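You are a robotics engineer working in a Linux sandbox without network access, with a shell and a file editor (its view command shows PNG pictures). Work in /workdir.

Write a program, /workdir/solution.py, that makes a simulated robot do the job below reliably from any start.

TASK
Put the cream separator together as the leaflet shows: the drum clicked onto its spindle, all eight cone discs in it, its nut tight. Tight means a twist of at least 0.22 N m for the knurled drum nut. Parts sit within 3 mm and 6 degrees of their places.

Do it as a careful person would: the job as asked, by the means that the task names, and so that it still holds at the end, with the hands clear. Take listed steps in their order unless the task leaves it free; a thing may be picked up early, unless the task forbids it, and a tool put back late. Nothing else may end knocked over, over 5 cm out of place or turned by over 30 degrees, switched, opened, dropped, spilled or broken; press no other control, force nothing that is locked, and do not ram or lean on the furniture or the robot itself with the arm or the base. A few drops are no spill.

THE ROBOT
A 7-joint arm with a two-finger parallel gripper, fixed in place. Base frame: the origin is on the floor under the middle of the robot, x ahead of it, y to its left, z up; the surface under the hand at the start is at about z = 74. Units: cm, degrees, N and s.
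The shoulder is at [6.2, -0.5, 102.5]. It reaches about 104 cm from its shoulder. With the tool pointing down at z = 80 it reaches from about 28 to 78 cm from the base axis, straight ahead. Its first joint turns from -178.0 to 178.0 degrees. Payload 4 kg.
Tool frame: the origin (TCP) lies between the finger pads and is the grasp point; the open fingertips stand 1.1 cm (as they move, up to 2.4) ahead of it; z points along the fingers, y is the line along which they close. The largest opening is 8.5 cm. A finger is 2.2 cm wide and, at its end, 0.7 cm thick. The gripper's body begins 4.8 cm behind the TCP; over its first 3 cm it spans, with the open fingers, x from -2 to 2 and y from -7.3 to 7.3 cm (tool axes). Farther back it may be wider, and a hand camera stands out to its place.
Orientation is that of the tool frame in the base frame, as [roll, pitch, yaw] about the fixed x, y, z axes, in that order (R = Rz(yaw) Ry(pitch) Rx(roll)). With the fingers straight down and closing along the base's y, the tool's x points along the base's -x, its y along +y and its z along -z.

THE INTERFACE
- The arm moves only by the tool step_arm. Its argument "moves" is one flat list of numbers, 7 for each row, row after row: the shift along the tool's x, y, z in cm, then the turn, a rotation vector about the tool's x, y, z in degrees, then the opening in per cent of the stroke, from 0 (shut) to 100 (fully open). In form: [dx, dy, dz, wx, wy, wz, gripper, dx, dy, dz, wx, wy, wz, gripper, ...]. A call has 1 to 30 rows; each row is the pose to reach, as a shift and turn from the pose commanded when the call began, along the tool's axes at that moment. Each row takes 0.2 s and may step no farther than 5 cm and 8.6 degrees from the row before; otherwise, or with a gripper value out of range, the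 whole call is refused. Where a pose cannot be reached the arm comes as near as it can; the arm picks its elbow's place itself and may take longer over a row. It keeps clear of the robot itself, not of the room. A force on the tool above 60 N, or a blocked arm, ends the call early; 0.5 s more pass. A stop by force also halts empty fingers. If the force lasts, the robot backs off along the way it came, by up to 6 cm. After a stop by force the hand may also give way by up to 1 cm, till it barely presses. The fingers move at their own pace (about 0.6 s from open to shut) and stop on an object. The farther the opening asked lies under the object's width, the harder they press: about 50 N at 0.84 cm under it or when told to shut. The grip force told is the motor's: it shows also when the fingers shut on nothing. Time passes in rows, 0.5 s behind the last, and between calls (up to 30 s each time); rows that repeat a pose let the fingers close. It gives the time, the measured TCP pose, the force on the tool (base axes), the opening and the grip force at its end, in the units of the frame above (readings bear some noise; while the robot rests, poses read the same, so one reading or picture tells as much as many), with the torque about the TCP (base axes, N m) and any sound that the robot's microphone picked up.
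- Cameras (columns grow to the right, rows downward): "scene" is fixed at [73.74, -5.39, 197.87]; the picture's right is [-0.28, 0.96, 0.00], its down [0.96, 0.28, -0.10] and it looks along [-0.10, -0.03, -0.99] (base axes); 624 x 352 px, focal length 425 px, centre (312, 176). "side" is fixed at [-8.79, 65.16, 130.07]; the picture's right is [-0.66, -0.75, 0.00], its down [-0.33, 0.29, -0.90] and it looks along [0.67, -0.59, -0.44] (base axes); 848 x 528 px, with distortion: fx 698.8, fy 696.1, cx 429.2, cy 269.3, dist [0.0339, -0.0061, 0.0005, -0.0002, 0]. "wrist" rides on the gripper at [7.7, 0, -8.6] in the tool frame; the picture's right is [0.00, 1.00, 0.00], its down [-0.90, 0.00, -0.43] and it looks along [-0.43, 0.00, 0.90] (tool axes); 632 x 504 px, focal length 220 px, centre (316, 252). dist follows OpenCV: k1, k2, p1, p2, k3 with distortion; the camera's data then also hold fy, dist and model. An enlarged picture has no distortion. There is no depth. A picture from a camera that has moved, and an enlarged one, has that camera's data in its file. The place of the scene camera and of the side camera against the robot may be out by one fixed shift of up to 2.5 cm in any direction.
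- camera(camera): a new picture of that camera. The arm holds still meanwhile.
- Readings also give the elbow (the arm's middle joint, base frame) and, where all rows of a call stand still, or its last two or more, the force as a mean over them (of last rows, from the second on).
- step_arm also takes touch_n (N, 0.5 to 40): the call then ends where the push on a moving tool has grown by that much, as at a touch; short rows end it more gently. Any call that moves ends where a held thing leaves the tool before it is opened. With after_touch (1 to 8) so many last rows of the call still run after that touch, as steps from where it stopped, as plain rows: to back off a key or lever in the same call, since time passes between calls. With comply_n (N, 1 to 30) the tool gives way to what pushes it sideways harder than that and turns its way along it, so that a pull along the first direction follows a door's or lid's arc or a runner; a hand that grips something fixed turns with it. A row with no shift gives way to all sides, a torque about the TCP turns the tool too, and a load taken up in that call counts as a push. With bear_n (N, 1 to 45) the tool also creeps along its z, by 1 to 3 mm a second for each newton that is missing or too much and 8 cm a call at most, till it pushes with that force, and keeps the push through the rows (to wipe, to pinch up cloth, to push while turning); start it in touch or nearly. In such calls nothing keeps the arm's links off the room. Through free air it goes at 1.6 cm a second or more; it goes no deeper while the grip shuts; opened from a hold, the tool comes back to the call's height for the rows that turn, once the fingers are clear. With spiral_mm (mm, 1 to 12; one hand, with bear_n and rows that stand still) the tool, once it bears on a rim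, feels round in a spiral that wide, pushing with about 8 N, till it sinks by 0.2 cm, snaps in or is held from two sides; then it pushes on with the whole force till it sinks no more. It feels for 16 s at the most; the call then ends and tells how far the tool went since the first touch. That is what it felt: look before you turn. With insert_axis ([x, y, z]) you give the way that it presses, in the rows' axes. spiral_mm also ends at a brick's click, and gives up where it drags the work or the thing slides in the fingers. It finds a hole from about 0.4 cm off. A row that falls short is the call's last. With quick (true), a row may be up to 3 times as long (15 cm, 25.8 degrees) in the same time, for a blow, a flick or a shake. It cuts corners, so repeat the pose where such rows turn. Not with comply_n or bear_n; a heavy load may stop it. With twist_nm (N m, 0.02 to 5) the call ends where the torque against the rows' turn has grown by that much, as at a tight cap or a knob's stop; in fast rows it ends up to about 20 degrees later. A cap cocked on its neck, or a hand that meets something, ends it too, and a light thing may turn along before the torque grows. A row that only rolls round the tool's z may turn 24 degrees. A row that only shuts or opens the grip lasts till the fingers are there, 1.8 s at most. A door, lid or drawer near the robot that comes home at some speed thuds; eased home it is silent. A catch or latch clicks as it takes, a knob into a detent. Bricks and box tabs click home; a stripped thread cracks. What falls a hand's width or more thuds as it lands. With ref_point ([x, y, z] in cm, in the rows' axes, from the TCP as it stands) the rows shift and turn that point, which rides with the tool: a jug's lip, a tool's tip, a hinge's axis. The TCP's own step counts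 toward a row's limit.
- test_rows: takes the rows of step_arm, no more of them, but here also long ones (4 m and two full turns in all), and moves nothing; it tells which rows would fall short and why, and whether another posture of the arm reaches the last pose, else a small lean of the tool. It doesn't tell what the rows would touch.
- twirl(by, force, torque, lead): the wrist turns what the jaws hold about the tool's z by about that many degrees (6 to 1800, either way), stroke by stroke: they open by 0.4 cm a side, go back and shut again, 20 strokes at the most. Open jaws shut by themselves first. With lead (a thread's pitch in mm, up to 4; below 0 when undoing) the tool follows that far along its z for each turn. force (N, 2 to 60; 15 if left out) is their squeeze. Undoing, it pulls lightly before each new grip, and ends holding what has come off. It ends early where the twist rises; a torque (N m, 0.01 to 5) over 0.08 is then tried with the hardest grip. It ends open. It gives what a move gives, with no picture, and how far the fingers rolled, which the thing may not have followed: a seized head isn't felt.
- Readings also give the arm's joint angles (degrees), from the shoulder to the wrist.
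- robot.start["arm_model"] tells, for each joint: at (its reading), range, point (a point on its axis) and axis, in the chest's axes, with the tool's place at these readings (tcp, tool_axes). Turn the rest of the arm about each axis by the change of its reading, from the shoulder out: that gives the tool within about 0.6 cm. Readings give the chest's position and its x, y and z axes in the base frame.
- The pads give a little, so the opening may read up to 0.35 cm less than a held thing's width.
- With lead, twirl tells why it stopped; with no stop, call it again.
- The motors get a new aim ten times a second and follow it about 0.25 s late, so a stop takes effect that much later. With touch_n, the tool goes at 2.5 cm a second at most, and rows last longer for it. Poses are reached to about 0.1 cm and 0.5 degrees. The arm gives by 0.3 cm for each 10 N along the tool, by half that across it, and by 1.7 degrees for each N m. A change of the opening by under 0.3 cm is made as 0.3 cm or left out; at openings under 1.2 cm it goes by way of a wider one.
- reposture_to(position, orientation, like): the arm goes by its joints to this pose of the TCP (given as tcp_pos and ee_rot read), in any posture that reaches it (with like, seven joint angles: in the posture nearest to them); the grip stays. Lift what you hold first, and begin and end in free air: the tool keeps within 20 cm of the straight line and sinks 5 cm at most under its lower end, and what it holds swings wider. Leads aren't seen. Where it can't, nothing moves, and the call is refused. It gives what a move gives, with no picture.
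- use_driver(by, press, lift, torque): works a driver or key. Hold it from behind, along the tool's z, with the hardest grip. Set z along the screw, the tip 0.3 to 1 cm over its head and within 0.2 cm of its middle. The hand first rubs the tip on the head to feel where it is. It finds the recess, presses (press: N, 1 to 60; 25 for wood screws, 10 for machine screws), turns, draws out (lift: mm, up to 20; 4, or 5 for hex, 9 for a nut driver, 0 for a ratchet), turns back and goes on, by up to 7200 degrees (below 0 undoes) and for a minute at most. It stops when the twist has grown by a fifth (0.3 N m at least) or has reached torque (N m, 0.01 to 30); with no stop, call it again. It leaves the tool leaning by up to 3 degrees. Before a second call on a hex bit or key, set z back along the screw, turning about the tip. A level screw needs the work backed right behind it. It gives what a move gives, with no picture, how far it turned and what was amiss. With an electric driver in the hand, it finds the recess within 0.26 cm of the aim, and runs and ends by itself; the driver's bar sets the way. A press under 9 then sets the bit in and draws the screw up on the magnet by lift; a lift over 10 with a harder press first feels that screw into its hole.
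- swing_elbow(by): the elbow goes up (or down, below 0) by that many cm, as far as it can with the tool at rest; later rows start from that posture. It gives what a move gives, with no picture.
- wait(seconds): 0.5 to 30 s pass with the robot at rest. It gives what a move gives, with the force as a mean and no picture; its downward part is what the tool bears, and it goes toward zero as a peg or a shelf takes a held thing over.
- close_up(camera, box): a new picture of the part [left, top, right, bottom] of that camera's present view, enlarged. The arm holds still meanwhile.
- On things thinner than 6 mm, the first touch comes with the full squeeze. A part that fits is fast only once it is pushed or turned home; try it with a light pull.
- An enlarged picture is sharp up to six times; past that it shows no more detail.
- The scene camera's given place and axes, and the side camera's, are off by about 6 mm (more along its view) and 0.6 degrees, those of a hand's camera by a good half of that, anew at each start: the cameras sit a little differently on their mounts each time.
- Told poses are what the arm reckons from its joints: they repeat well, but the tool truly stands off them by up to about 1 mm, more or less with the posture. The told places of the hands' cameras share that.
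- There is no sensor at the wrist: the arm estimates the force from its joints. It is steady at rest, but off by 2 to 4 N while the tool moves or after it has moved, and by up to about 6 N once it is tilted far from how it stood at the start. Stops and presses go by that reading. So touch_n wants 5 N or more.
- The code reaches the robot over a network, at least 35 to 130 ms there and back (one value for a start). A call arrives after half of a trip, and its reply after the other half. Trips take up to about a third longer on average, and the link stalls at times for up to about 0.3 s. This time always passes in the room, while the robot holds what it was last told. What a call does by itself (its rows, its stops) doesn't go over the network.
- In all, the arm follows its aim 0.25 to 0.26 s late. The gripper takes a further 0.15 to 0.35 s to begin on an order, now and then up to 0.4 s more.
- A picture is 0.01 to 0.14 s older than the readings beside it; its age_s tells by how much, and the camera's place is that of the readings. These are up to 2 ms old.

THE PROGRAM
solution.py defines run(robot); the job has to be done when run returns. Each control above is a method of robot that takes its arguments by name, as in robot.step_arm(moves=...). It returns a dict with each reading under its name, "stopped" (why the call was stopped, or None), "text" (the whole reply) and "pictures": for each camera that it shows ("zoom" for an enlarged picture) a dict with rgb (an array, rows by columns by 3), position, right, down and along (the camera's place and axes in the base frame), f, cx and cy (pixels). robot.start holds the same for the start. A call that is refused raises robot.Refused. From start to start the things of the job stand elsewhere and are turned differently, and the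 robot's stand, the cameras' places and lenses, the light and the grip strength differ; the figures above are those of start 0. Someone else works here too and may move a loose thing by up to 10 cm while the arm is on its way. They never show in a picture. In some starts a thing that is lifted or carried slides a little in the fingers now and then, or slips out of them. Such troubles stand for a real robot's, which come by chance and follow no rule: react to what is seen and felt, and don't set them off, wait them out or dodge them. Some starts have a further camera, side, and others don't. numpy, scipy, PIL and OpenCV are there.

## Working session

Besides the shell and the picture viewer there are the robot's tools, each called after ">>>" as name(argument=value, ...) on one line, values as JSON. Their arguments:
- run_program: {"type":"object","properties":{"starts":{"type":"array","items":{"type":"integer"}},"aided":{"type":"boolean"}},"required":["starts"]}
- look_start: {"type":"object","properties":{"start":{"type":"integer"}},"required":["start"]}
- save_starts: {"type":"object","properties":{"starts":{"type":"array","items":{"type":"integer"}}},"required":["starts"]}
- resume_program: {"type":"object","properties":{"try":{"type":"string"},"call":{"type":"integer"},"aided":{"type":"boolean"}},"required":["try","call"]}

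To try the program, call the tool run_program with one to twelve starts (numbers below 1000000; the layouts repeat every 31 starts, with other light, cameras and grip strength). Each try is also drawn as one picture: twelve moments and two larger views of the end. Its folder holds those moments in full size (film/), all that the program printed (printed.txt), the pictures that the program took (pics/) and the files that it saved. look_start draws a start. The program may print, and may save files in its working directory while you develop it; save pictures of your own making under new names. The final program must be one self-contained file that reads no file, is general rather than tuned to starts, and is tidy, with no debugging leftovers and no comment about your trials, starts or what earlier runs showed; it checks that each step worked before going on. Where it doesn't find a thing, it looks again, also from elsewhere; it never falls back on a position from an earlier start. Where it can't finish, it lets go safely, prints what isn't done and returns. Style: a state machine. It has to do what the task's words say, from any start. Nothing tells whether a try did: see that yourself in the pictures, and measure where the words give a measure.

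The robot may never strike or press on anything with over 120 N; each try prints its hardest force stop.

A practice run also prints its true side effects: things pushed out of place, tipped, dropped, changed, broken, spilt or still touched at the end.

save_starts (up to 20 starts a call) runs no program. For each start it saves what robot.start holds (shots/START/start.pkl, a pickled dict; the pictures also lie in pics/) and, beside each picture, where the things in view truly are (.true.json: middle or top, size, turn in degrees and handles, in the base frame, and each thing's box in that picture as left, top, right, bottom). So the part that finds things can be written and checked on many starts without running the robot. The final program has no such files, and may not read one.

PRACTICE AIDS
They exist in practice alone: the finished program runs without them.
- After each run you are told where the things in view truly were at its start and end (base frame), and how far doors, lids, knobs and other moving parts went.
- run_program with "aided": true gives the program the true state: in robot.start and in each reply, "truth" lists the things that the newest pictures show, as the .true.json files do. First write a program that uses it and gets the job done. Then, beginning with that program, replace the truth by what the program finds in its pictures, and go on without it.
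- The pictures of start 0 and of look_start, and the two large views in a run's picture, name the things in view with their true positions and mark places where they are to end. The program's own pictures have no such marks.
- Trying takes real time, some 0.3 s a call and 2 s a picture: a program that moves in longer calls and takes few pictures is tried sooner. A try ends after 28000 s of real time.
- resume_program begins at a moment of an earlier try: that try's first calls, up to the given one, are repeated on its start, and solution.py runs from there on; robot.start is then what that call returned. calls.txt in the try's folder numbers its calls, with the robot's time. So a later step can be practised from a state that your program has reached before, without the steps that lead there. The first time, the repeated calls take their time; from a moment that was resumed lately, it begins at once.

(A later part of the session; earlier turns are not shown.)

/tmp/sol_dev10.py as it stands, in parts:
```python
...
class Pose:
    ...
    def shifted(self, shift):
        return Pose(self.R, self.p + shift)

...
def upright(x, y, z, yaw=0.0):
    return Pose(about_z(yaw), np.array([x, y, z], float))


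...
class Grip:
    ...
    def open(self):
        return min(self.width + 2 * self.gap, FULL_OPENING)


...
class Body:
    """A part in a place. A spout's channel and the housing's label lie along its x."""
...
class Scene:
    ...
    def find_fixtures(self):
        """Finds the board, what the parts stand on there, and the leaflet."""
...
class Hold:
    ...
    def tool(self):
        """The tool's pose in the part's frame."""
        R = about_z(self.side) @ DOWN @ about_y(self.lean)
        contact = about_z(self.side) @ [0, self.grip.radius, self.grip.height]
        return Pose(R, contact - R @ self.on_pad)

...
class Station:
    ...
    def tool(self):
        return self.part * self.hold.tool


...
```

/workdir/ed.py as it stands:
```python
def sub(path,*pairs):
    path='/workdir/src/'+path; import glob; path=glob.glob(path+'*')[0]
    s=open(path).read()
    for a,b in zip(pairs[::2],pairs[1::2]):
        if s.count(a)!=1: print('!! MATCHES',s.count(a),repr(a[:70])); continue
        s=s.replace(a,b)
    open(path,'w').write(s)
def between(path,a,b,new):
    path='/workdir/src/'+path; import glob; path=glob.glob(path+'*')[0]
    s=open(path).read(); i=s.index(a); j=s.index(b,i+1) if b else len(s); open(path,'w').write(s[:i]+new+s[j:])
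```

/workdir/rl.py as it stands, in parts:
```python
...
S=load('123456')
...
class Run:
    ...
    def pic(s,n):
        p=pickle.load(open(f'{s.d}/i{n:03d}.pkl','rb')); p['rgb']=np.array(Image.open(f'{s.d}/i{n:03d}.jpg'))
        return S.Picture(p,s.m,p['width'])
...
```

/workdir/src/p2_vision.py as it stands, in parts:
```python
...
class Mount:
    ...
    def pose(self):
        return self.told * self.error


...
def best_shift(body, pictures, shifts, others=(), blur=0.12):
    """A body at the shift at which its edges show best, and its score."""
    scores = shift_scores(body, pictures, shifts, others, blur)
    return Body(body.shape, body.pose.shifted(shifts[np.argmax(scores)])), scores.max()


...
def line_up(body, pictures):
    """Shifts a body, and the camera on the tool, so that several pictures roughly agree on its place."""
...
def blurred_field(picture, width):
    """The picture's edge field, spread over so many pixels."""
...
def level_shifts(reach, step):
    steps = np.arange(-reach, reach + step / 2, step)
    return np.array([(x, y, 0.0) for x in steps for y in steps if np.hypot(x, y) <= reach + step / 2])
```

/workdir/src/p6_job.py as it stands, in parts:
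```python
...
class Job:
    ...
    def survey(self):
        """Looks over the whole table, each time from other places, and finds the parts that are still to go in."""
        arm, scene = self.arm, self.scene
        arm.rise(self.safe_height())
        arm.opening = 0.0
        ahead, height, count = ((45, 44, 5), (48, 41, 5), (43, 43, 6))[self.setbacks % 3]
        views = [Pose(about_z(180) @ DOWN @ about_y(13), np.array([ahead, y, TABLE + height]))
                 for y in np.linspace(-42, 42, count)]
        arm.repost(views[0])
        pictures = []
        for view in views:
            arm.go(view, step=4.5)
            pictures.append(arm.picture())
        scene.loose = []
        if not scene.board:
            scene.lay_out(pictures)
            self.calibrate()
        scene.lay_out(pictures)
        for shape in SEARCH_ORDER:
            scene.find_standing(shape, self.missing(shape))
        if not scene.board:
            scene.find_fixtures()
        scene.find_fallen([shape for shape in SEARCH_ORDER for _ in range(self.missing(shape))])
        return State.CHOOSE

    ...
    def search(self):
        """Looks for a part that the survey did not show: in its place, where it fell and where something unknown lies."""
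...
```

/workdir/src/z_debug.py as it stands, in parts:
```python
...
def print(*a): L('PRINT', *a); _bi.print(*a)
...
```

```bash
cd /workdir && sed -n 261,490p src/p6_job.py; cat src/z_debug.py
```

```text
            print('not done:', ', '.join(dict.fromkeys(step.shape.name for step in self.steps)))

    # ------------------------------------------------------------ looking

    def missing(self, shape):
        return sum(step.shape is shape for step in self.steps) - sum(body.shape is shape for body in self.scene.loose)

    def candidates(self):
        """The loose parts that the next step can use: those off their racks first, then the nearest."""
        scene = self.scene
        return sorted((body for body in scene.loose if body.shape is self.steps[0].shape), key=lambda body: (
            scene.is_racked(body.shape, body.middle), np.linalg.norm(body.middle - scene.stack[0].middle)))

    def calibrate(self):
        """Finds the housing, and from several views of it the camera's true place on the hand."""
        arm, scene = self.arm, self.scene
        found = scene.plan.standing(HOUSING, TABLE)
        if not found:
            raise Setback('the housing was not found')
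        housing, pictures = found[0][0], []
        scene.stack = [housing]
        for view in ((28, 88, 10, -36), (26, 60, 30, 0), (36, 0, 12, 0), (26, -40, -12, 0), (24, -88, 12, 0)):
            self.travel(arm.viewpoint(housing.pose.p + 8 * UP, *view))
            pictures.append(arm.picture_of(housing))
        found = fit(line_up(housing, pictures), pictures, (1, 1, 0.1, 0.01, 0.01), reach=0.4, free_mount=True)
        if found.support < 0.75:
            raise Setback('the views of the housing do not agree')
        rim = colours_at(found.body.pose.to_world(circle(6.6, HOUSING.height, np.arange(0, 360, 10))), pictures, [])
        arm.mount.gains *= IVORY / np.exp(tint(np.median(rim, axis=0)))
        housing, score = headed(found.body, pictures)
        if score < 0.25:
            raise Setback('the label of the housing was not made out')
        scene.stack = [housing]

    def check_surroundings(self):
        """Makes sure that the things near the part are still where they were."""
        picture = self.arm.picture()
        for body in self.scene.loose:
            others = self.scene.bodies(but=body)
            near = np.linalg.norm(body.middle - self.part.middle) < body.shape.radius + 14
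            if near and in_view(picture, body, others) > 0.7:
                score = best_shift(body, [picture], level_shifts(1.0, 0.15), others)[1]
                if score < 0.25 and not self.setbacks:
                    raise Setback(f'the {body.shape.name} is not where it was')

    def views(self, points, but=None):
        """Pictures of some points from the two sides from which the least of them is hidden."""
        arm, middle, options = self.arm, points.mean(0), []
        for view in ((-20, 12, -18), (20, 12, 18), (0, -8, 0), (0, 32, 0)):
            tools = (arm.viewpoint(middle, points[:, 2].max() - middle[2] + far, *view) for far in range(24, 45, 4))
            for tool in tools:
                if posture(tool) is not None and hand_room([tool], arm.width, self.scene.things()) > 2:
                    seen = in_sight(points, (tool * arm.mount.pose).p, self.scene.bodies(but)).mean()
                    options.append((min(seen, 0.8), tool))
                    break
        pictures = []
        for _, tool in sorted(options, key=lambda option: -option[0])[:2]:
            self.travel(tool)
            pictures.append(arm.picture(points + 3.0 * unit(points - middle)))
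        return pictures

    def inspect(self, body):
        """Takes a closer look at a part, which may lie otherwise than was thought. Tells whether it is there."""
        pictures = self.views(body.pose.to_world(body.shape.skin), but=body)
        if not pictures:
            return False
        found = self.refit(body, pictures, 1.5)
        if found.support < 0.85:
            other = self.scene.find_near(body.shape, body.middle, 3.0, pictures, but=body)
            if other and other.quality > found.quality + 0.03:
                body.pose = other.body.pose
        if not self.is_seen(body, pictures, 1.5) or self.scene.is_known(body, body):
            return False
        if body.shape.nose:
            body.pose = headed(body, pictures, self.scene.bodies(but=body))[0].pose
        return True

    def refit(self, body, pictures, reach):
        """The best fit of a resting body within reach of its pose."""
        others, first = self.scene.bodies(but=body), Body(body.shape, squared(body))
        yaws = (0, -3, 3, -6, 6, -10, 10) if 20 < body.pose.tilt < 160 and reach > 1 else (0,)
        trials = [(Body(body.shape, upright(0, 0, 0, yaw).about(body.middle) * first.pose), level_shifts(reach, 0.1)) for yaw in yaws]
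        return best_fits([first, *likeliest(trials, pictures, others, 0.08, 3)], pictures, resting_slack(first), others)[0]

    def is_seen(self, body, pictures, reach):
        """Whether the pictures show a body near its pose, which is then corrected."""
        found = self.refit(body, pictures, reach)
        if found.support < SURE or colour_match(found.body, pictures, self.scene.bodies(but=body)) < 0.3:
            return False
        body.pose = self.scene.grounded(found.body)
        return True

    def locate(self, body, pictures, reach):
        if not self.is_seen(body, pictures, reach):
            raise Setback(f'the {body.shape.name} is not where it should be')

    @staticmethod
    def misfit(body, goal):
        """How far a body is off its goal; 1 is the most that will do."""
        off = goal.to_local(body.pose.p)
        heading = abs(bearing(body.pose.R[:, 0] @ goal.R)) if body.shape.nose else 0.0
        return max(np.hypot(*off[:2]) / 0.3, abs(off[2]) / 0.35, angle_between(body.pose.axis, goal.axis) / 5, heading / 4)

    def awaits_fastening(self, body):
        """Whether a body stands on its place and only needs to be pressed home or tightened."""
        goal, proud = self.goal(), self.steps[0].proud
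        return proud and self.misfit(body, goal.raised(np.clip(body.pose.p[2] - goal.p[2], 0, proud))) < 1

    def is_gripped(self):
        return abs(self.arm.width - self.pick.hold.grip.width + 0.1) < min(0.45, self.pick.hold.grip.width / 2)

    def check_grip(self):
        if not self.is_gripped():
            raise Setback(f'the {self.part.shape.name} is not in the fingers')

    def is_home(self):
        self.measure_held()
        return (self.arm.pose * self.held.pose).p[2] < self.place.part.p[2] + 0.2

    def measure_held(self):
        """Finds out how the part sits in the fingers, in which it may have slid or swung."""
        self.arm.rest()
        self.check_grip()
        hand, hold = self.arm.pose, self.pick.hold
        body = Body(self.held.shape, hand * self.held.pose)
        pictures = [self.arm.picture_of(body)]
        slides = level_shifts(0.9, 0.1) @ hand.R.T[[0, 2, 1]]
        swings = [hand * Pose(turn([x, y, 0]), np.zeros(3)).about(hold.on_pad) * self.held.pose
                  for x in ((-6, -3, 0, 3, 6) if hold.grip.radius else (0,)) for y in range(-20, 21, 4)]
        guesses = likeliest([(Body(body.shape, pose), slides) for pose in swings], pictures, (), 0.07, 5)
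        found, other = (best_fits(bodies, pictures, (0.3, 0.3, 0.3, 3, 3), reach=0.25)[0] for bodies in ([body], guesses))
        found = other if other.quality > found.quality + 0.04 else found
        if found.support < (SURE if abs(hold.lean) < 45 else 0.35):
            raise Setback(f'the {body.shape.name} does not sit right in the fingers')
        self.held = Body(body.shape, hand.inverse() * found.body.pose)

    # ------------------------------------------------------------ moving

    def goal(self):
        step = self.steps[0]
        return self.scene.stack[0].pose.raised(step.height).spun(step.heading)

    def safe_height(self):
        """A height at which the hand is clear of everything, even if the present part is on the stack."""
        return max([body.top + self.steps[0].shape.height + 6 for body in self.scene.stack] + [TABLE + 30])

    def final_move(self, body):
        """The stations for taking a part straight to its place, or None."""
        if body.shape is DRUM and body.pose.tilt > 20:
            return None
        goal = self.goal()
        rise = max(other.top for other in self.scene.stack) - goal.p[2] + 1.5
        return next(self.planner.moves(body, [goal], rise, self.steps[0].drops, 0 if body.shape is NUT else 48), None)

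    def preparing_move(self, body):
        """The stations for a move after which a part is easier to take to its place, or None."""
        def stopover(moved):
            return self.planner.stopover(moved, self.final_move)

        def onward(moved):
            return self.final_move(moved) or stopover(moved)

        return stopover(body) or (self.planner.turnabout(body, onward) if body.pose.tilt > 20 else None)

    def grasp_pose(self):
        """The planned hold, on the part as it was last seen."""
        planned, seen = self.pick.part, self.part.pose
        moved = Pose(swing(planned.axis, seen.axis) @ planned.R, seen.p)
        tool = moved * self.pick.hold.tool
        return Pose(self.pick.tool.R, tool.p) if planned.gap(moved)[1] < 3 else tool

    def set_pose(self):
        """The tool pose that puts the part, as it sits in the fingers, where it is to go."""
        goal, held, planned = self.place.part, self.held.pose, self.place.tool.R
        R = goal.R @ held.R.T if self.held.shape.nose else swing(planned @ held.axis, goal.axis) @ planned
        return Pose(R, goal.p - R @ held.p)

    def lower(self, tool, end, entry):
        """Goes down to a height over a pose, slowly at the height entry and at the end, unless it touches before."""
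        height, way = self.arm.pose.p[2] - tool.p[2], []
        while height > end:
            height -= 0.1 if abs(height - entry - 0.15) < 0.65 else 0.15 if height < end + 0.7 else 0.4
            way.append(tool.raised(max(height, end - 0.05)))
        self.arm.follow(way, touch_n=6.5)

    def tighten(self):
        """Turns the nut down. Tells whether the twist rose to the full torque."""
        for _ in range(5):
            stopped = self.arm.call('twirl', by=1800, force=20, torque=NUT_TORQUE, lead=NUT_PITCH)['stopped']
            if stopped:
                return 'torque' in stopped
        return False

    def press(self):
        """Presses the held part down. Tells whether it went home, which the drum does with a click."""
        arm = self.arm
        for force in (25, 45, 45, 45, 45):
            arm.follow([arm.aim] * 5, bear_n=force, insert_axis=(-UP @ arm.aim.R).tolist())
            if arm.reply.get('heard') if self.part.shape is DRUM else self.is_home():
                return True
        return self.is_home()

    def let_go(self):
        arm, place = self.arm, self.place
        arm.set_opening(place.hold.grip.open)
        self.held, self.lost_at = None, place.rest.p
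        arm.go(arm.aim.raised(max(place.tool.p[2] + place.rise - arm.aim.p[2], 4.0)), step=1.5)

    def put_down(self):
        """Lowers what the hand holds until it touches, on a free spot of the table if the hand gets to one."""
        arm, shape = self.arm, self.held.shape
        body = Body(shape, arm.pose * self.held.pose)
        hang = arm.pose.p[2] - body.pose.to_world(shape.skin)[:, 2].min()
        for spot in self.planner.free_spots(body, shape.radius + 5.0):
            with suppress(Setback):
                self.travel(within_reach(arm.pose.shifted([*(spot - body.middle[:2]), TABLE + hang + 4.0 - arm.pose.p[2]])))
                break
        self.lower(arm.pose.raised(TABLE + hang - arm.pose.p[2]), -0.5, 0.8)

    def travel(self, goal):
        arm = self.arm
        arm.go(*self.planner.route(arm.pose, arm.joints, goal, max(arm.opening, arm.width), self.held))


def run(robot):
    Job(robot).run()


# ================================================================ development only
import pickle as _pk, time as _tm, builtins as _bi
from PIL import Image as _Im
np.set_printoptions(precision=2, suppress=True, linewidth=200)
_log = open('log.txt', 'w', buffering=1)
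_n = {'pic': 0, 'call': 2, 'job': None}
def L(*a): _bi.print(*a, file=_log)
def print(*a): L('PRINT', *a); _bi.print(*a)
_call = Arm.call
def call(self, control, **a):
    want = None
    if control == 'step_arm':
        m = a['moves'][-7:]; want = self.aim * Pose(turn(m[3:6]), np.array(m[:3]))
    r = _call(self, control, **a); _n['call'] += 1
    if control == 'twirl' or (r['stopped'] and 'changed by as much' not in r['stopped']): L('STOP', r['stopped'], r['wrist_torque'])
    opts = {k: v for k, v in a.items() if k not in ('moves', 'position', 'orientation', 'like')}
    extra = [l for l in r['text'].split('\n') if not l.startswith(('time', 'tcp_pos', 'ee_rot', 'contact_f', 'wrist_t', 'width', 'grasp_f', 'joint', 'elbow', 'chest'))]
    L('  c%d t%.0f %s%s %s p%s%s F%s w%.2f/%.0f q%s %s' % (_n['call'], r['time'], control[:5], len(a.get('moves', [])) // 7 or '', opts or '', self.pose.p - 74 * UP,
      '' if want is None else ' e%s %.1f' % (self.pose.p - want.p, want.gap(self.pose)[1]), np.round(r['contact_force']).astype(int), r['width'], r['grasp_force'], np.round(self.joints).astype(int), ' | '.join(extra)[:400]))
    return r
Arm.call = call
_rest = Arm.rest
def rest(self): _rest(self); _n['call'] += 1
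Arm.rest = rest
_pic = Arm.picture
def picture(self, points=None):
    p = _pic(self, points); _n['pic'] += 1; _n['call'] += 1; p.n = _n['pic']
    _Im.fromarray(p.rgb).save('i%03d.jpg' % p.n, quality=95)
    c = p.hand * p.mount.told
    _pk.dump(dict(position=c.p, right=c.R[:, 0], down=c.R[:, 1], along=c.R[:, 2], f=p.f, cx=p.centre[0] + .5, cy=p.centre[1] + .5, width=self.width, err=(p.mount.error.R, p.mount.error.p), told=(p.mount.told.R, p.mount.told.p), gains=p.mount.gains), open('i%03d.pkl' % p.n, 'wb'))
    return p
Arm.picture = picture
_fit = fit
_fits = []
_quiet = [0]
def _note(f, body, pictures, others, tag='fit'):
    j = _n['job']; b = f.body
    rel = b.pose.p - j.scene.stack[0].pose.p if j.scene.stack else b.pose.p
    L('  %s %s i%s sup %.2f q%.2f n%d p%s rel%s moved%s tilt %.1f' % (tag, b.shape.name, [p.n for p in pictures], f.support, f.quality, f.count, b.pose.p - 74 * UP, rel, b.pose.p - body.pose.p, b.pose.tilt))
    _fits.append((b.shape.name, [p.n for p in pictures], b.pose.R, b.pose.p, f.support, [(o.shape.name, o.pose.R, o.pose.p) for o in others]))
    _pk.dump(_fits, open('fits.pkl', 'wb'))
def fit(body, pictures, slack, others=(), reach=0.4, **k):
    f = _fit(body, pictures, slack, others, reach, **k)
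    if not _quiet[0] and (len(pictures) < 4 or k.get('free_mount') or f.support > .4): _note(f, body, pictures, others)
    return f
_bf = best_fits
def best_fits(guesses, pictures, slack, others=(), reach=0.3):
    import sys
    _quiet[0] += 1; r = _bf(guesses, pictures, slack, others, reach); _quiet[0] -= 1
    who = sys._getframe(1).f_code.co_name
    if who == 'refit': _note(r[0], guesses[0], pictures, others)
    elif who == '<genexpr>': _n.setdefault('mh', []).append((r[0], guesses[0], pictures))
    return r
_mh = Job.measure_held
def measure_held(self):
    _n['mh'] = []
    try: _mh(self)
    finally:
        if len(_n['mh']) == 2:
            (a, g, ps), (b, _, _) = _n['mh']; _note(b if b.quality > a.quality + 0.04 else a, g, ps, ())
            if b.quality > a.quality + 0.04: L('  SLID q %.2f -> %.2f' % (a.quality, b.quality), self.arm.pose.R.T @ (b.body.middle - g.middle))
Job.measure_held = measure_held
_fn = Scene.find_near
def find_near(self, shape, point, reach, pictures, but=None):
    t = _tm.process_time(); r = _fn(self, shape, point, reach, pictures, but)
    if r: _note(r, Body(shape, upright(*point)), pictures, self.bodies(but), 'fit near %.0fs' % (_tm.process_time() - t))
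    else: L('  nothing near', point)
    return r
Scene.find_near = find_near
_bs = best_shift
def best_shift(body, pictures, shifts, others=(), **k):
    import sys
    r = _bs(body, pictures, shifts, others, **k)
    if sys._getframe(1).f_code.co_name == 'check_surroundings': L('  near %s i%d %.2f' % (body.shape.name, pictures[0].n, r[1]))
    return r
_cm = colour_match
def colour_match(*a):
    r = _cm(*a)
    if r < 0.8: L('  colour %.2f' % r)
    return r
_hd = headed
def headed(body, pictures, *a, **k):
    r = _hd(body, pictures, *a, **k); L('  headed %s %.1f score %.2f' % (body.shape.name, bearing(r[0].pose.R[:, 0]), r[1]))
    return r
def _wrap_state(name):
    f = getattr(Job, name)
    def g(self):
        _n['job'] = self; t = _tm.process_time()
        L('%s %s (c%d)' % (name.upper(), self.steps[0].shape.name if self.steps else '', _n['call']))
        if name in ('choose', 'plan') and self.steps and (name == 'plan' or _n.get('fresh')):
            sc = self.scene; enc = lambda t: ('block', t.pose.R, t.pose.p, t.size) if isinstance(t, Block) else (t.shape.name, t.pose.R, t.pose.p)
            _pk.dump(dict(stack=[enc(t) for t in sc.stack], loose=[enc(t) for t in sc.loose], fixtures=[enc(t) for t in sc.fixtures], top=np.packbits(sc.top), shape=sc.top.shape, racks=[(s.name, p) for s, p in sc.racks]), open('scene_c%03d.pkl' % _n['call'], 'wb'))
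        _n['fresh'] = name == 'survey'
        try: r = f(self)
        except Setback: raise
        except Exception:
            import traceback; L('BUG', traceback.format_exc()); _bi.print('BUG'); raise
        if name == 'plan': L('  plan final=%s %s | %s side %s drop %s rise %.1f cost %.1f %.1f cpu %.1f' % (self.final, '%s side %d lean %d r%.0f h%.1f tilt %.0f>%.0f' % (self.part.shape.name, self.pick.hold.side, self.pick.hold.lean, self.pick.hold.grip.radius, self.pick.hold.grip.height, self.pick.part.tilt, self.place.part.tilt), self.place.part.p, self.place.hold.side, self.place.drop, self.place.rise, self.pick.cost, self.place.cost, _tm.process_time() - t))
        if name == 'survey': L('  mount', self.arm.mount.error.p, turn_vector(self.arm.mount.error.R), 'housing', self.scene.stack[0].pose.p, 'label %.0f' % bearing(self.scene.stack[0].pose.R[:, 0]), [(b.shape.name, np.round(b.pose.p[:2]).tolist(), round(b.pose.tilt)) for b in self.scene.loose])
        if name == 'set' and self.aside.any(): L('  ASIDE', self.aside)
        if name in ('grasp', 'set') and self.held: L('  held', self.held.pose.p - self.pick.hold.tool.inverse().p, '%.1f' % angle_between(self.held.pose.axis, self.pick.hold.tool.inverse().axis))
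        return r
    setattr(Job, name, g)
for _s in State:
    if hasattr(Job, _s.name.lower()): _wrap_state(_s.name.lower())

# ---- practice only: lets parts fall on purpose, to test the recovery
import os as _os
SAB = None
#SABHOOK
if SAB:
    _rng = np.random.default_rng(int(_tm.time() * 1000) % 2 ** 31)
    _dropped = {}
    _init = Job.__init__
    def init(self, robot):
        _init(self, robot)
        if SAB['group'] == 'A':
            nd = SAB.get('discs', 2)
            mine = STEPS[:2 + nd] + [replace(STEPS[10], height=9.15 + nd * DISC_PITCH, drops=(0.2, 4.6), entry=7.15 - nd * DISC_PITCH)] + STEPS[11:13]
            rest = STEPS[2 + nd:10] + STEPS[13:]
        elif SAB['group'] == 'B': mine, rest = [replace(s) for s in STEPS[13:]], STEPS[:13]
        else: mine, rest = list(STEPS), []
        self.steps, self.rest_steps = mine, rest
    Job.__init__ = init
    Job.missing = lambda self, shape: sum(s.shape is shape for s in self.steps + self.rest_steps) - sum(b.shape is shape for b in self.scene.loose)
    _carry = Job.carry
    def carry(self):
        step = self.steps[0]
        if not self.final or id(step) in _dropped or (SAB.get('parts') and step.shape.name not in SAB['parts']): return _carry(self)
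        _dropped[id(step)] = 1
        arm = self.arm; L('CARRY %s (c%d)' % (step.shape.name, _n['call']))
        way = subdivided([arm.aim, *self.planner.route(arm.pose, arm.joints, self.set_pose().raised(self.place.rise), max(arm.opening, arm.width), self.held)], 3.0, 6.0)
        k = int(_rng.uniform(*SAB.get('span', (0, 0.9))) * len(way)); way = way[:k + 3]
        shut, wide = arm.opening, min(FULL_OPENING, self.pick.hold.grip.width + 0.9)
        if len(way) > 30: arm.follow(way[:len(way) - 30]); k -= len(way) - 30; way = way[-30:]
        rows = [[*arm.aim.to_local(p.p), *turn_vector(arm.aim.R.T @ p.R), 100 * (shut if i < k - 1 else wide) / FULL_OPENING] for i, p in enumerate(way)]
        arm.call('step_arm', moves=[float(v) for r in rows for v in r]); arm.opening = wide; arm.set_opening(wide)
        L('DROP %s at %s' % (step.shape.name, (way[min(k + 1, len(way) - 1)] * self.held.pose).p - 74 * UP))
        arm.set_opening(shut)
        raise Setback('dropped on purpose')
    Job.carry = carry
    _fin = Job.finish
    def finish(self):
        if self.steps and self.steps[0].shape is not DRUM and self.scene.board:
            step = self.steps.pop(0); L('FAILED', step.shape.name); _bi.print('FAILED', step.shape.name)
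            self.arm.picture()
            self.setbacks, self.moves, self.lost_at, self.held, self.fastened = 0, 0, None, None, False
            self.rest_steps.append(step)
            fall = {MILK: 7.6, CREAM: 2.8, CHAMBER: 3.0, DISC: DISC_PITCH}.get(step.shape, 0)
            self.steps = [replace(s, height=s.height - fall * (step.shape is not DISC or s.shape in (DISC, NECKED))) for s in self.steps
                          if (step.shape, s.shape) not in ((CHAMBER, FLOAT), (TANK, PLUG), (HOOD, NUT))]
            return self.run() if self.steps else None
        return _fin(self)
    Job.finish = finish
```

```bash
cd /workdir && cat rl.py t19.py; ls runs | tail -30; grep -h "mount" runs/02*/log.txt | cut -c1-80 | sort | uniq | head -40
```

```text
from dev import *
S=load('123456')
np.set_printoptions(precision=2,suppress=True,linewidth=200)
shapes={v.name:v for v in vars(S).values() if isinstance(v,S.Shape)}
class Run:
    def __init__(s,name):
        s.d=glob.glob('/workdir/runs/'+name)[0]; s.i=int(s.d.split('start')[1].split('_')[0])
        s.fits=pickle.load(open(s.d+'/fits.pkl','rb'))
        last=sorted(glob.glob(s.d+'/i*.pkl'))[-1]; p=pickle.load(open(last,'rb'))
        s.m=S.Mount(start(s.i),start(s.i)['pictures']['wrist']); s.m.error=S.Pose(*p['err'])
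        if 'told' in p: s.m.told=S.Pose(*p['told'])
        if 'gains' in p: s.m.gains=p['gains']
    def pic(s,n):
        p=pickle.load(open(f'{s.d}/i{n:03d}.pkl','rb')); p['rgb']=np.array(Image.open(f'{s.d}/i{n:03d}.jpg'))
        return S.Picture(p,s.m,p['width'])
    def fit(s,n):
        f=[f for f in s.fits if n in f[1]]
        if not f: return None
        f=f[-1]; return S.Body(shapes[f[0]],S.Pose(f[2],f[3])),[S.Body(shapes[o[0]],S.Pose(o[1],o[2])) for o in f[5] if o[0] in shapes],f[4]
from rl import *
import sys
R=Run(sys.argv[1]); n=int(sys.argv[2]); import pickle
d=pickle.load(open(f'{R.d}/i{n+5:03d}.pkl','rb')); R.m.error=S.Pose(*d['err']); print(R.m.error.p,S.turn_vector(R.m.error.R))
ims=[overlay(S,R.pic(k),[R.fit(k)[0]],[]) for k in range(n,n+5)]
mont(ims,'v/a.png',3,.8)
016_start14
016_start2
016_start8
017_start14
018_start15
018_start16
018_start17
018_start18
018_start19
018_start20
019_start15
019_start20
019_start21
019_start22
019_start23
019_start24
019_start25
019_start26
020_start15
020_start20
020_start21
020_start25
021_start0
021_start1
021_start3
021_start4
022_start10
022_start11
022_start7
022_start9
  mount [ 0.02 -0.06  0.69] [-0.05  0.   -0.18] housing [63.33 -2.89 74.11] labe
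  mount [ 0.03 -0.46  0.03] [ 0.4   0.26 -0.09] housing [48.42  2.26 74.09] labe
  mount [ 0.04 -0.18 -0.14] [-0.24 -0.02 -0.06] housing [48.34  2.22 74.06] labe
  mount [ 0.38  0.2  -0.82] [ 0.25 -0.2  -0.01] housing [58.26 -2.78 74.04] labe
  mount [ 0.38 -0.16  0.05] [ 0.13 -0.26  0.12] housing [53.35  7.23 74.02] labe
  mount [-0.01  0.39  0.81] [-0.23  0.12  0.  ] housing [63.34  7.15 74.03] labe
  mount [-0.06 -0.05 -0.36] [-0.05 -0.08 -0.26] housing [58.46 -2.9  74.09] labe
  mount [-0.1  -0.2   0.21] [ 0.07 -0.21  0.05] housing [48.44  7.32 73.96] labe
  mount [-0.11  0.1   0.44] [ 0.16 -0.03 -0.23] housing [58.41  7.1  74.07] labe
  mount [-0.2   0.19 -0.11] [-0.14  0.1   0.17] housing [53.39 12.13 74.04] labe
  mount [-0.26 -0.09  0.31] [-0.05  0.01 -0.21] housing [58.45  2.08 74.04] labe
  mount [0.3  0.43 1.01] [ 0.02 -0.04 -0.26] housing [53.4   2.22 74.07] label -
```

```bash
cd /workdir && head -60 runs/022_start9/log.txt | cut -c1-220
```

```text
SURVEY milk spout (c2)
  c3 t10 repos  p[ 44.97 -41.98  44.05] F[-1 -1  0] w8.51/0 q[-52  34   2  37 -12 102  50] 
  c4 t11 step_1  p[ 45.06 -41.98  43.96] e[ 0.06  0.02 -0.04] 0.2 F[ 0  0 -1] w0.00/29 q[-52  33   2  37 -12 101  51] 
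  c6 t13 step_5  p[ 45.01 -20.91  43.95] e[ 0.01  0.09 -0.05] 0.4 F[ 1 -1  0] w0.00/30 q[-35  10  -2  73  -7  86  33] 
  c8 t15 step_5  p[45.24 -0.19 44.07] e[ 0.24 -0.19  0.07] 0.2 F[ 0 -1  0] w0.00/30 q[-15   2 -15  81   0  84   0] 
  c10 t17 step_5  p[45.01 21.04 43.95] e[ 0.01  0.04 -0.05] 0.3 F[ 0 -1  1] w0.00/29 q[  9  12 -33  72  15  88 -40] 
  c12 t19 step_5  p[44.87 42.06 43.87] e[-0.13  0.06 -0.13] 0.4 F[ 1  0 -2] w0.00/30 q[ 43  36 -30  36  30 104 -58] 
  c14 t28 step_30  p[39.04 -2.09 21.29] e[ 0.    0.18 -0.12] 0.4 F[0 0 0] w0.00/29 q[-62  24 -67 112  15  59  78] 
  c15 t29 step_3  p[37.8  -3.06 20.68] e[ 0.03  0.1  -0.09] 0.2 F[1 0 0] w0.00/29 q[-67  24 -69 114  15  57  83] mean force: [0.87, -0.44, -0.42]
  c17 t33 step_16  p[49.42 -6.77 21.31] e[ 0.01  0.05 -0.05] 0.2 F[-1  0  0] w0.00/29 q[-69  39 -63 102   6  50  74] mean force: [-0.88, -0.47, -0.15]
  c19 t38 step_18  p[48.46  2.23 33.86] e[ 0.01  0.06 -0.06] 0.2 F[-1 -1  0] w0.00/28 q[-28  10 -36  93   8  67  -7] mean force: [-0.96, -1.05, -0.21]
  c21 t42 step_17  p[55.22  1.76 24.83] e[ 0.02  0.05 -0.05] 0.4 F[0 0 0] w0.00/29 q[-15  37 -25  69   7  86 -44] mean force: [0.22, 0.04, -0.66]
  c23 t46 step_15  p[53.73  8.14 21.9 ] e[-0.04  0.   -0.02] 0.2 F[ 0  0 -1] w0.00/29 q[  13   30   -7   84   16   70 -110] mean force: [0.18, -0.43, -0.84]
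  fit housing i[6, 7, 8, 9, 10] sup 0.46 q0.20 n1032 p[53.05  2.07  0.02] rel[-1.15 -0.33  0.02] moved[-0.08 -0.01  0.02] tilt 0.0
PRINT survey: the views of the housing do not agree
RECOVER milk spout (c24)
  c25 t50 step_6 {'touch_n': 15} p[53.73  8.14 30.06] e[0.   0.   0.06] 0.1 F[ 1 -1 -2] w0.00/29 q[  12   26   -8   74   16   83 -107] 
SURVEY milk spout (c25)
  c26 t59 repos  p[ 48.01 -41.99  41.02] F[-1 -1  0] w0.00/30 q[-50  35   0  39 -10  97  48] 
  c27 t60 step_1  p[ 48.01 -41.99  40.99] e[ 0.01  0.01 -0.01] 0.2 F[ 0 -1  0] w0.00/30 q[-50  35   0  39 -10  97  48] 
  c29 t62 step_5  p[ 47.99 -21.11  40.98] e[-0.01 -0.11 -0.02] 0.4 F[-1  0 -1] w0.00/30 q[-34  13  -3  74  -6  82  31] 
  c31 t64 step_5  p[47.96  0.02 40.98] e[-0.04  0.02 -0.02] 0.4 F[ 0  0 -1] w0.00/30 q[-12   6 -14  83   2  79  -1] 
  c33 t66 step_5  p[47.93 20.97 40.96] e[-0.07 -0.03 -0.04] 0.4 F[ 1 -1  0] w0.00/29 q[ 14  15 -24  73  14  83 -37] 
  c35 t68 step_5  p[47.94 41.94 41.19] e[-0.06 -0.06  0.19] 0.2 F[ 0  0 -1] w0.00/29 q[ 42  37 -24  38  25  99 -54] 
  c37 t77 step_30  p[36.76 -3.42 20.7 ] e[ 0.03  0.02 -0.07] 0.4 F[-1 -1 -1] w0.00/30 q[-61  17 -55 116   4  55  96] 
  c38 t78 step_2  p[36.69 -3.39 20.68] e[-0.04  0.05 -0.09] 0.3 F[ 0  0 -1] w0.00/30 q[-61  16 -55 116   4  56  96] 
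  c40 t82 step_14  p[48.32 -7.14 21.39] e[-0.02  0.05  0.03] 0.2 F[-1 -1 -1] w0.00/30 q[-65  32 -51 104  -8  50  87] mean force: [-0.29, -0.88, -0.37]
  c42 t87 step_19  p[47.41  1.89 33.9 ] e[-0.04  0.08 -0.02] 0.3 F[-1 -1 -1] w0.00/29 q[-23   8 -29  95   5  67  -4] mean force: [-0.65, -0.52, -0.71]
  c44 t90 step_14  p[54.22  1.38 24.84] e[ 0.02  0.08 -0.04] 0.2 F[ 0 -2  0] w0.00/29 q[-13  35 -18  72   2  84 -41] mean force: [-0.09, -1.41, -0.6]
  c46 t94 step_16  p[52.81  7.78 21.95] e[-0.    0.04  0.03] 0.3 F[1 0 0] w0.00/30 q[  16   28   -2   87   14   68 -109] mean force: [1.0, -0.52, -0.19]
  fit housing i[16, 17, 18, 19, 20] sup 0.41 q0.19 n1028 p[53.12  2.11  0.01] rel[-0.08  0.11  0.01] moved[ 0.02 -0.02  0.01] tilt 0.0
PRINT survey: the views of the housing do not agree
RECOVER milk spout (c47)
  c48 t99 step_6 {'touch_n': 15} p[52.83  7.8  29.99] e[ 0.02  0.02 -0.01] 0.1 F[ 0 -1 -1] w0.00/30 q[  16   25   -2   77   13   81 -105] 
SURVEY milk spout (c48)
  c49 t99 step_1 {'touch_n': 15} p[52.84  7.79 30.  ] e[ 0.01 -0.01  0.  ] 0.1 F[ 1 -1 -1] w0.00/30 q[  16   25   -2   77   13   81 -105] 
  c50 t108 repos  p[ 43.01 -41.96  43.  ] F[0 0 0] w0.00/29 q[-55  31  -2  44  -9  98  52] 
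  c51 t109 step_1  p[ 42.97 -42.06  42.98] e[-0.03 -0.06 -0.02] 0.5 F[ 0  0 -1] w0.00/30 q[-56  30  -2  45  -9  97  52] 
  c53 t111 step_4  p[ 42.97 -25.23  42.97] e[-0.03 -0.03 -0.03] 0.3 F[ 0 -1 -1] w0.00/29 q[-44  11  -5  73  -7  86  39] 
  c55 t113 step_4  p[42.92 -8.44 42.93] e[-0.08 -0.04 -0.07] 0.4 F[ 1  0 -1] w0.00/30 q[-30   0 -14  85  -3  82  16] 
  c57 t114 step_4  p[43.03  8.39 43.  ] e[ 0.03 -0.01  0.  ] 0.3 F[ 1 -1  0] w0.00/30 q[-14   1 -29  85   4  82 -16] 
  c59 t116 step_4  p[43.03 25.2  43.  ] e[ 0.03 -0.    0.  ] 0.2 F[ 0 -1 -1] w0.00/30 q[ 12  14 -39  72  19  88 -48] 
  c61 t118 step_4  p[43.11 41.88 43.2 ] e[ 0.11 -0.12  0.2 ] 0.1 F[ 0 -1  0] w0.00/30 q[ 40  34 -37  43  33 102 -62] 
  c63 t128 step_30  p[39.07 -1.23 21.76] e[-0.09  0.24 -0.15] 0.4 F[ 1 -1 -1] w0.00/29 q[-63  30 -76 111  23  63  66] 
  c64 t129 step_4  p[36.86 -3.34 20.79] e[-0.09 -0.04  0.02] 0.2 F[1 0 0] w0.00/30 q[-73  30 -80 116  23  60  73] mean force: [0.56, -0.19, -0.09]
  c66 t134 step_18  p[48.56 -7.01 21.36] e[-0.02 -0.   -0.  ] 0.2 F[0 0 1] w0.00/29 q[-74  43 -72 104  15  51  66] mean force: [0.3, -0.05, 0.94]
  c68 t138 step_19  p[47.56  1.98 33.91] e[-0.09 -0.01 -0.01] 0.0 F[0 0 0] w0.00/29 q[-36  10 -45  94   8  67  -8] mean force: [0.0, -0.27, -0.03]
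  c70 t142 step_16  p[54.36  1.47 24.92] e[-0.04 -0.04  0.04] 0.3 F[ 0 -1  0] w0.00/30 q[-19  37 -31  71  10  85 -47] mean force: [-0.02, -0.89, 0.16]
  c72 t146 step_15  p[52.92  7.9  21.91] e[-0.07 -0.04 -0.01] 0.2 F[ 0 -1 -2] w0.00/29 q[   8   29  -14   86   20   70 -113] mean force: [0.47, -0.58, -1.44]
  fit housing i[27, 28, 29, 30, 31] sup 0.44 q0.20 n1031 p[53.16  2.07  0.  ] rel[-0.24 -0.13  0.  ] moved[ 0.02 -0.03  0.  ] tilt 0.0
PRINT survey: the views of the housing do not agree
RECOVER milk spout (c73)
  c74 t150 step_6 {'touch_n': 15} p[52.97  7.93 30.05] e[0.05 0.03 0.05] 0.1 F[ 0 -2 -1] w0.00/29 q[   7   26  -16   76   18   82 -110] 
SURVEY milk spout (c74)
  c75 t159 repos  p[ 45.01 -41.99  43.97] F[ 0 -1  1] w0.00/29 q[-54  34  -2  36  -9 102  49] 
  c76 t160 step_1  p[ 45.   -41.98  44.05] e[0.   0.02 0.05] 0.4 F[0 0 0] w0.00/29 q[-54  33  -3  37  -9 101  49] 
  c78 t163 step_5  p[ 44.93 -21.1   44.02] e[-0.07 -0.1   0.02] 0.3 F[ 0  0 -2] w0.00/29 q[-39  10  -6  73  -6  86  32] 
  c80 t164 step_5  p[44.92  0.03 43.92] e[-0.08  0.03 -0.08] 0.3 F[0 0 0] w0.00/29 q[-18   2 -19  82   1  84   0] 
  c82 t166 step_5  p[44.95 21.01 43.95] e[-0.05  0.01 -0.05] 0.3 F[ 0 -1 -1] w0.00/29 q[  9  12 -33  72  15  88 -39] 
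  c84 t168 step_5  p[44.94 41.97 43.96] e[-0.06 -0.03 -0.04] 0.3 F[-1 -1  0] w0.00/30 q[ 43  36 -30  37  30 104 -58] 
```

```bash
cd /workdir && cp -r src src_v21 && cat ed.py && python3 - <<'E'
from ed import *
between('p2','def line_up(body, pictures):','def blurred_field(', '''def line_up(body, pictures):
    """Shifts a body, and the camera across its view, so that several pictures roughly agree on the body's place."""
    mount, rows, shifts = pictures[0].mount, [], []
    for picture in pictures:
        camera = picture.camera
        sight = body.middle - camera.p
        across = camera.R[:2, :2] - np.outer(sight[:2], camera.R[2, :2]) / sight[2]
        rows.append(np.c_[np.eye(2), -across])
        shifts.append((best_shift(body, [picture], level_shifts(3.0, 0.12))[0].pose.p - body.pose.p)[:2])
    solution = np.linalg.lstsq(np.concatenate(rows), np.concatenate(shifts), rcond=None)[0]
    mount.error = mount.error * upright(*solution[2:], 0)
    return Body(body.shape, body.pose.shifted([*solution[:2], 0]))


def fit_with_mount(body, pictures):
    """The fit of an upright body to several views of it, together with the camera's true place on the tool."""
    mount, trials = pictures[0].mount, []
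    for depth in np.arange(-2.0, 2.1, 0.5):
        mount.error = upright(0, 0, depth)
        found = fit(line_up(body, pictures), pictures, (1, 1, 0.1, 0.01, 0.01), free_mount=True)
        trials.append((found, mount.error))
    found, mount.error = max(trials, key=lambda trial: trial[0].quality)
    return fit(found.body, pictures, (1, 1, 0.05, 0.01, 0.01), reach=0.2, free_mount=True)


''')
E
sed -n '/^def line_up/,/^def blurred/p' src/p2_vision.py | tail -20
cat > t20.py <<'E'
from rl import *
import sys,time,re
for d in sorted(sum([glob.glob('runs/'+g) for g in sys.argv[1:]],[])):
    R=Run(d[5:]); f=[f for f in R.fits if f[0]=='housing' and len(f[1])==5][0]
    l=[l for l in open(d+'/log.txt') if 'fit housing' in l][0]
    p,rel=[np.array(re.search(k+r'\[([^\]]*)\]',l).group(1).split(),float) for k in (' p',' rel')]
    last=R.m.error
    pics=[R.pic(k) for k in f[1]]; h=S.Body(S.HOUSING,S.upright(*(p-rel)[:2],74))
    qs=[]; of=S.fit
    def fit(*a,**k):
        r=of(*a,**k); qs.append('%.2f'%r.support); return r
    S.fit=fit; t=time.process_time(); r=S.fit_with_mount(h,pics); S.fit=of
    print(d[5:],' '.join(qs),'q%.2f'%r.quality,r.body.pose.p,R.m.error.p,'was',last.p,'%.0fs'%(time.process_time()-t),flush=True)
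E
python3 t20.py '022*' '021*' '020*'
```

```text
def sub(path,*pairs):
    path='/workdir/src/'+path; import glob; path=glob.glob(path+'*')[0]
    s=open(path).read()
    for a,b in zip(pairs[::2],pairs[1::2]):
        if s.count(a)!=1: print('!! MATCHES',s.count(a),repr(a[:70])); continue
        s=s.replace(a,b)
    open(path,'w').write(s)
def between(path,a,b,new):
    path='/workdir/src/'+path; import glob; path=glob.glob(path+'*')[0]
    s=open(path).read(); i=s.index(a); j=s.index(b,i+1) if b else len(s); open(path,'w').write(s[:i]+new+s[j:])
        across = camera.R[:2, :2] - np.outer(sight[:2], camera.R[2, :2]) / sight[2]
        rows.append(np.c_[np.eye(2), -across])
        shifts.append((best_shift(body, [picture], level_shifts(3.0, 0.12))[0].pose.p - body.pose.p)[:2])
    solution = np.linalg.lstsq(np.concatenate(rows), np.concatenate(shifts), rcond=None)[0]
    mount.error = mount.error * upright(*solution[2:], 0)
    return Body(body.shape, body.pose.shifted([*solution[:2], 0]))


def fit_with_mount(body, pictures):
    """The fit of an upright body to several views of it, together with the camera's true place on the tool."""
    mount, trials = pictures[0].mount, []
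    for depth in np.arange(-2.0, 2.1, 0.5):
        mount.error = upright(0, 0, depth)
        found = fit(line_up(body, pictures), pictures, (1, 1, 0.1, 0.01, 0.01), free_mount=True)
        trials.append((found, mount.error))
    found, mount.error = max(trials, key=lambda trial: trial[0].quality)
    return fit(found.body, pictures, (1, 1, 0.05, 0.01, 0.01), reach=0.2, free_mount=True)


def blurred_field(picture, width):
020_start15 0.47 0.46 0.49 0.48 0.97 0.98 0.98 0.48 0.45 0.97 q0.66 [58.41  7.1  74.08] [-0.11  0.1   0.43] was [-0.11  0.1   0.44] 3s
020_start20 0.43 0.42 0.42 0.46 0.99 0.99 0.99 0.42 0.40 0.99 q0.65 [58.45  2.08 74.04] [-0.26 -0.09  0.31] was [-0.26 -0.09  0.31] 3s
020_start21 0.47 0.48 0.51 0.99 0.99 0.99 0.47 0.45 0.46 0.99 q0.69 [48.34  2.22 74.07] [ 0.04 -0.18 -0.15] was [ 0.04 -0.18 -0.14] 3s
020_start25 0.41 0.43 0.41 0.44 0.41 0.99 0.99 0.99 0.41 0.98 q0.67 [63.33 -2.89 74.12] [ 0.02 -0.06  0.68] was [ 0.02 -0.06  0.69] 3s
021_start0 0.41 0.41 0.97 0.97 0.97 0.97 0.36 0.32 0.33 0.97 q0.62 [58.46 -2.91 74.1 ] [-0.06 -0.05 -0.38] was [-0.06 -0.05 -0.36] 3s
021_start1 0.45 0.99 0.99 0.99 0.96 0.42 0.38 0.39 0.38 0.99 q0.71 [58.26 -2.78 74.05] [ 0.38  0.2  -0.83] was [ 0.38  0.2  -0.82] 3s
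021_start3 0.39 0.41 0.40 0.98 0.98 0.98 0.93 0.38 0.40 0.97 q0.62 [53.4  12.13 74.05] [-0.2   0.18 -0.12] was [-0.2   0.19 -0.11] 3s
021_start4 0.43 0.45 0.38 0.97 0.97 0.97 0.97 0.36 0.37 0.97 q0.65 [48.42  2.26 74.11] [ 0.02 -0.45  0.02] was [ 0.03 -0.46  0.03] 3s
022_start10 0.44 0.46 0.44 0.45 0.99 0.99 0.99 0.98 0.45 0.99 q0.69 [63.34  7.14 74.07] [-0.04  0.41  0.79] was [-0.01  0.39  0.81] 3s
022_start11 0.42 0.42 0.44 0.51 0.94 0.94 0.94 0.40 0.38 0.94 q0.62 [48.44  7.32 73.96] [-0.1  -0.2   0.22] was [-0.1  -0.2   0.21] 3s
022_start7 0.46 0.45 0.49 0.99 0.99 0.99 0.48 0.41 0.43 0.99 q0.67 [53.35  7.23 74.02] [ 0.38 -0.16  0.05] was [ 0.38 -0.16  0.05] 3s
022_start9 0.46 0.46 0.45 0.41 0.46 0.99 0.99 0.99 0.99 0.99 q0.71 [53.4   2.23 74.04] [0.35 0.38 1.03] was [0.3  0.43 1.01] 3s
```

```bash
cd /workdir && python3 - <<'E'
from ed import *
sub('p6',"""        found = fit(line_up(housing, pictures), pictures, (1, 1, 0.1, 0.01, 0.01), reach=0.4, free_mount=True)
""","""        found = fit_with_mount(housing, pictures)
""","""            scene.find_fixtures()
""","""            scene.find_fixtures()
            self.setbacks = 0
""")
E
cat scn.py; grep -n "DROP\|FAILED\|PRINT" runs/022_start10/log.txt runs/022_start11/log.txt runs/022_start9/log.txt | cut -c1-160
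```

```text
"""scene cache: dump(scene)->dict, job(S,dict)->Job"""
from rl import *
def enc(t):
    return ('block',t.pose.R,t.pose.p,t.size) if type(t).__name__=='Block' else (t.shape.name,t.pose.R,t.pose.p)
def dump(sc,steps=None):
    return dict(stack=[enc(t) for t in sc.stack],loose=[enc(t) for t in sc.loose],fixtures=[enc(t) for t in sc.fixtures],top=np.packbits(sc.top),shape=sc.top.shape,racks=[(s.name,p) for s,p in sc.racks])
def dec(e):
    return S.Block(S.Pose(e[1],e[2]),e[3]) if e[0]=='block' else S.Body(shapes[e[0]],S.Pose(e[1],e[2]))
class Rb:
    def wait(s,**k): return s.start
    def camera(s,**k): return s.start
def job(d):
    if isinstance(d,(int,str)): d=pickle.load(open(f'/workdir/scenes/{d}.pkl' if str(d).isdigit() else glob.glob('/workdir/runs/'+d)[0],'rb'))
    rb=Rb(); rb.start=start(0); J=S.Job(rb); sc=J.scene
    sc.stack,sc.loose,sc.fixtures=([dec(e) for e in d[k]] for k in ('stack','loose','fixtures')); sc.board=sc.fixtures[0]
    sc.racks=[(shapes[n],p) for n,p in d['racks']]
    sc.plan=S.Plan([],(20,-84),(104,84)); sc.top=np.unpackbits(d['top'])[:np.prod(d['shape'])].reshape(d['shape']).astype(bool)
    J.steps=J.steps[len(sc.stack)-1:]; J.inspect=lambda b:None
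    return J
if __name__=='__main__':
    import sys
    for name in sys.argv[1:]:
        sc=S.Scene()
        if name.isdigit():
            i=int(name); ps=ovs(S,i); sc.lay_out(ps); H=sc.plan.standing(S.HOUSING,74)[0][0]; H=S.fit(H,ps,(1,1,.1,.01,.01),reach=.8,free_mount=True).body; H.pose=S.upright(*H.pose.p,180); sc.stack=[H]
        else:
            R=Run(name); i=R.i%31; ps=[R.pic(n) for n in range(1,5)]; H=R.fit(5)[0]; H.pose=S.upright(*H.pose.p,180); sc.stack=[H]
        sc.lay_out(ps)
        for sh in S.SEARCH_ORDER: sc.find_standing(sh,8 if sh is S.DISC else 1)
        sc.find_fixtures(); miss=[sh for sh in S.SEARCH_ORDER if sum(b.shape is sh for b in sc.loose)<(8 if sh is S.DISC else 1)]
        sc.find_fallen(list(miss)); print(i,len(sc.loose),flush=True)
        pickle.dump(dump(sc),open(f'scenes/{i}.pkl','wb'))
runs/022_start10/log.txt:15:PRINT survey: the views of the housing do not agree
runs/022_start10/log.txt:84:DROP milk spout at [75.79  1.8  11.83]
runs/022_start10/log.txt:86:PRINT carry: dropped on purpose
runs/022_start10/log.txt:191:DROP cream spout at [ 72.37 -30.33  11.15]
runs/022_start10/log.txt:193:PRINT carry: dropped on purpose
runs/022_start10/log.txt:291:DROP float chamber at [ 49.82 -28.2   14.03]
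runs/022_start10/log.txt:293:PRINT carry: dropped on purpose
runs/022_start10/log.txt:383:PRINT carry: a place is out of reach
runs/022_start10/log.txt:472:DROP milk tank at [ 70.73 -19.88  25.52]
runs/022_start10/log.txt:474:PRINT carry: dropped on purpose
runs/022_start10/log.txt:565:DROP plug at [65.96  9.36 33.83]
runs/022_start10/log.txt:567:PRINT carry: dropped on purpose
runs/022_start10/log.txt:618:PRINT plan: no hold was found for the plug
runs/022_start10/log.txt:660:PRINT plan: no hold was found for the plug
runs/022_start10/log.txt:705:PRINT plan: no hold was found for the plug
runs/022_start10/log.txt:753:PRINT plan: no hold was found for the plug
runs/022_start10/log.txt:794:PRINT plan: no hold was found for the plug
runs/022_start10/log.txt:838:PRINT plan: no hold was found for the plug
runs/022_start10/log.txt:842:FAILED plug
runs/022_start11/log.txt:67:DROP milk spout at [54.91  2.87 13.01]
runs/022_start11/log.txt:69:PRINT carry: dropped on purpose
runs/022_start11/log.txt:126:PRINT plan: no hold was found for the milk spout
runs/022_start11/log.txt:186:PRINT plan: no hold was found for the milk spout
runs/022_start11/log.txt:227:PRINT plan: no hold was found for the milk spout
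runs/022_start11/log.txt:284:PRINT plan: no hold was found for the milk spout
runs/022_start11/log.txt:343:PRINT plan: no hold was found for the milk spout
runs/022_start11/log.txt:400:PRINT plan: no hold was found for the milk spout
runs/022_start11/log.txt:404:FAILED milk spout
runs/022_start11/log.txt:463:DROP cream spout at [51.74  5.53 11.86]
runs/022_start11/log.txt:465:PRINT carry: dropped on purpose
runs/022_start11/log.txt:565:DROP float chamber at [48.44  7.32 14.95]
runs/022_start11/log.txt:567:PRINT carry: dropped on purpose
runs/022_start11/log.txt:636:DROP float at [42.84 38.41 17.87]
runs/022_start11/log.txt:638:PRINT carry: dropped on purpose
runs/022_start11/log.txt:734:DROP milk tank at [ 44.17 -47.14  17.84]
runs/022_start11/log.txt:736:PRINT carry: dropped on purpose
runs/022_start11/log.txt:830:DROP plug at [56.39 13.97 26.18]
runs/022_start11/log.txt:832:PRINT carry: dropped on purpose
runs/022_start11/log.txt:873:PRINT plan: no hold was found for the plug
runs/022_start11/log.txt:914:PRINT plan: no hold was found for the plug
runs/022_start11/log.txt:963:PRINT plan: no hold was found for the plug
runs/022_start11/log.txt:1003:PRINT plan: no hold was found for the plug
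runs/022_start11/log.txt:1044:PRINT plan: no hold was found for the plug
runs/022_start11/log.txt:1107:PRINT plan: no hold was found for the plug
runs/022_start11/log.txt:1111:FAILED plug
runs/022_start9/log.txt:15:PRINT survey: the views of the housing do not agree
runs/022_start9/log.txt:32:PRINT survey: the views of the housing do not agree
runs/022_start9/log.txt:51:PRINT survey: the views of the housing do not agree
runs/022_start9/log.txt:68:PRINT survey: the views of the housing do not agree
runs/022_start9/log.txt:85:PRINT survey: the views of the housing do not agree
runs/022_start9/log.txt:103:PRINT survey: the views of the housing do not agree
runs/022_start9/log.txt:170:DROP milk spout at [ 68.52 -11.35  11.84]
runs/022_start9/log.txt:172:PRINT carry: dropped on purpose
runs/022_start9/log.txt:176:FAILED milk spout
runs/022_start9/log.txt:233:DROP cream spout at [ 64.93 -22.39  11.8 ]
runs/022_start9/log.txt:235:PRINT carry: dropped on purpose
runs/022_start9/log.txt:333:DROP float chamber at [ 48.08 -22.87  14.8 ]
runs/022_start9/log.txt:335:PRINT carry: dropped on purpose
runs/022_start9/log.txt:422:PRINT grasp: the arm was stopped: stopped in row 5: the held thing left the tool; the commanded pose is now the measured one
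runs/022_start9/log.txt:480:DROP float at [70.8  11.78 12.1 ]
runs/022_start9/log.txt:482:PRINT carry: dropped on purpose
runs/022_start9/log.txt:578:DROP milk tank at [ 55.3  -53.51  17.95]
runs/022_start9/log.txt:580:PRINT carry: dropped on purpose
runs/022_start9/log.txt:674:DROP plug at [53.4   2.22 26.3 ]
runs/022_start9/log.txt:676:PRINT carry: dropped on purpose
```

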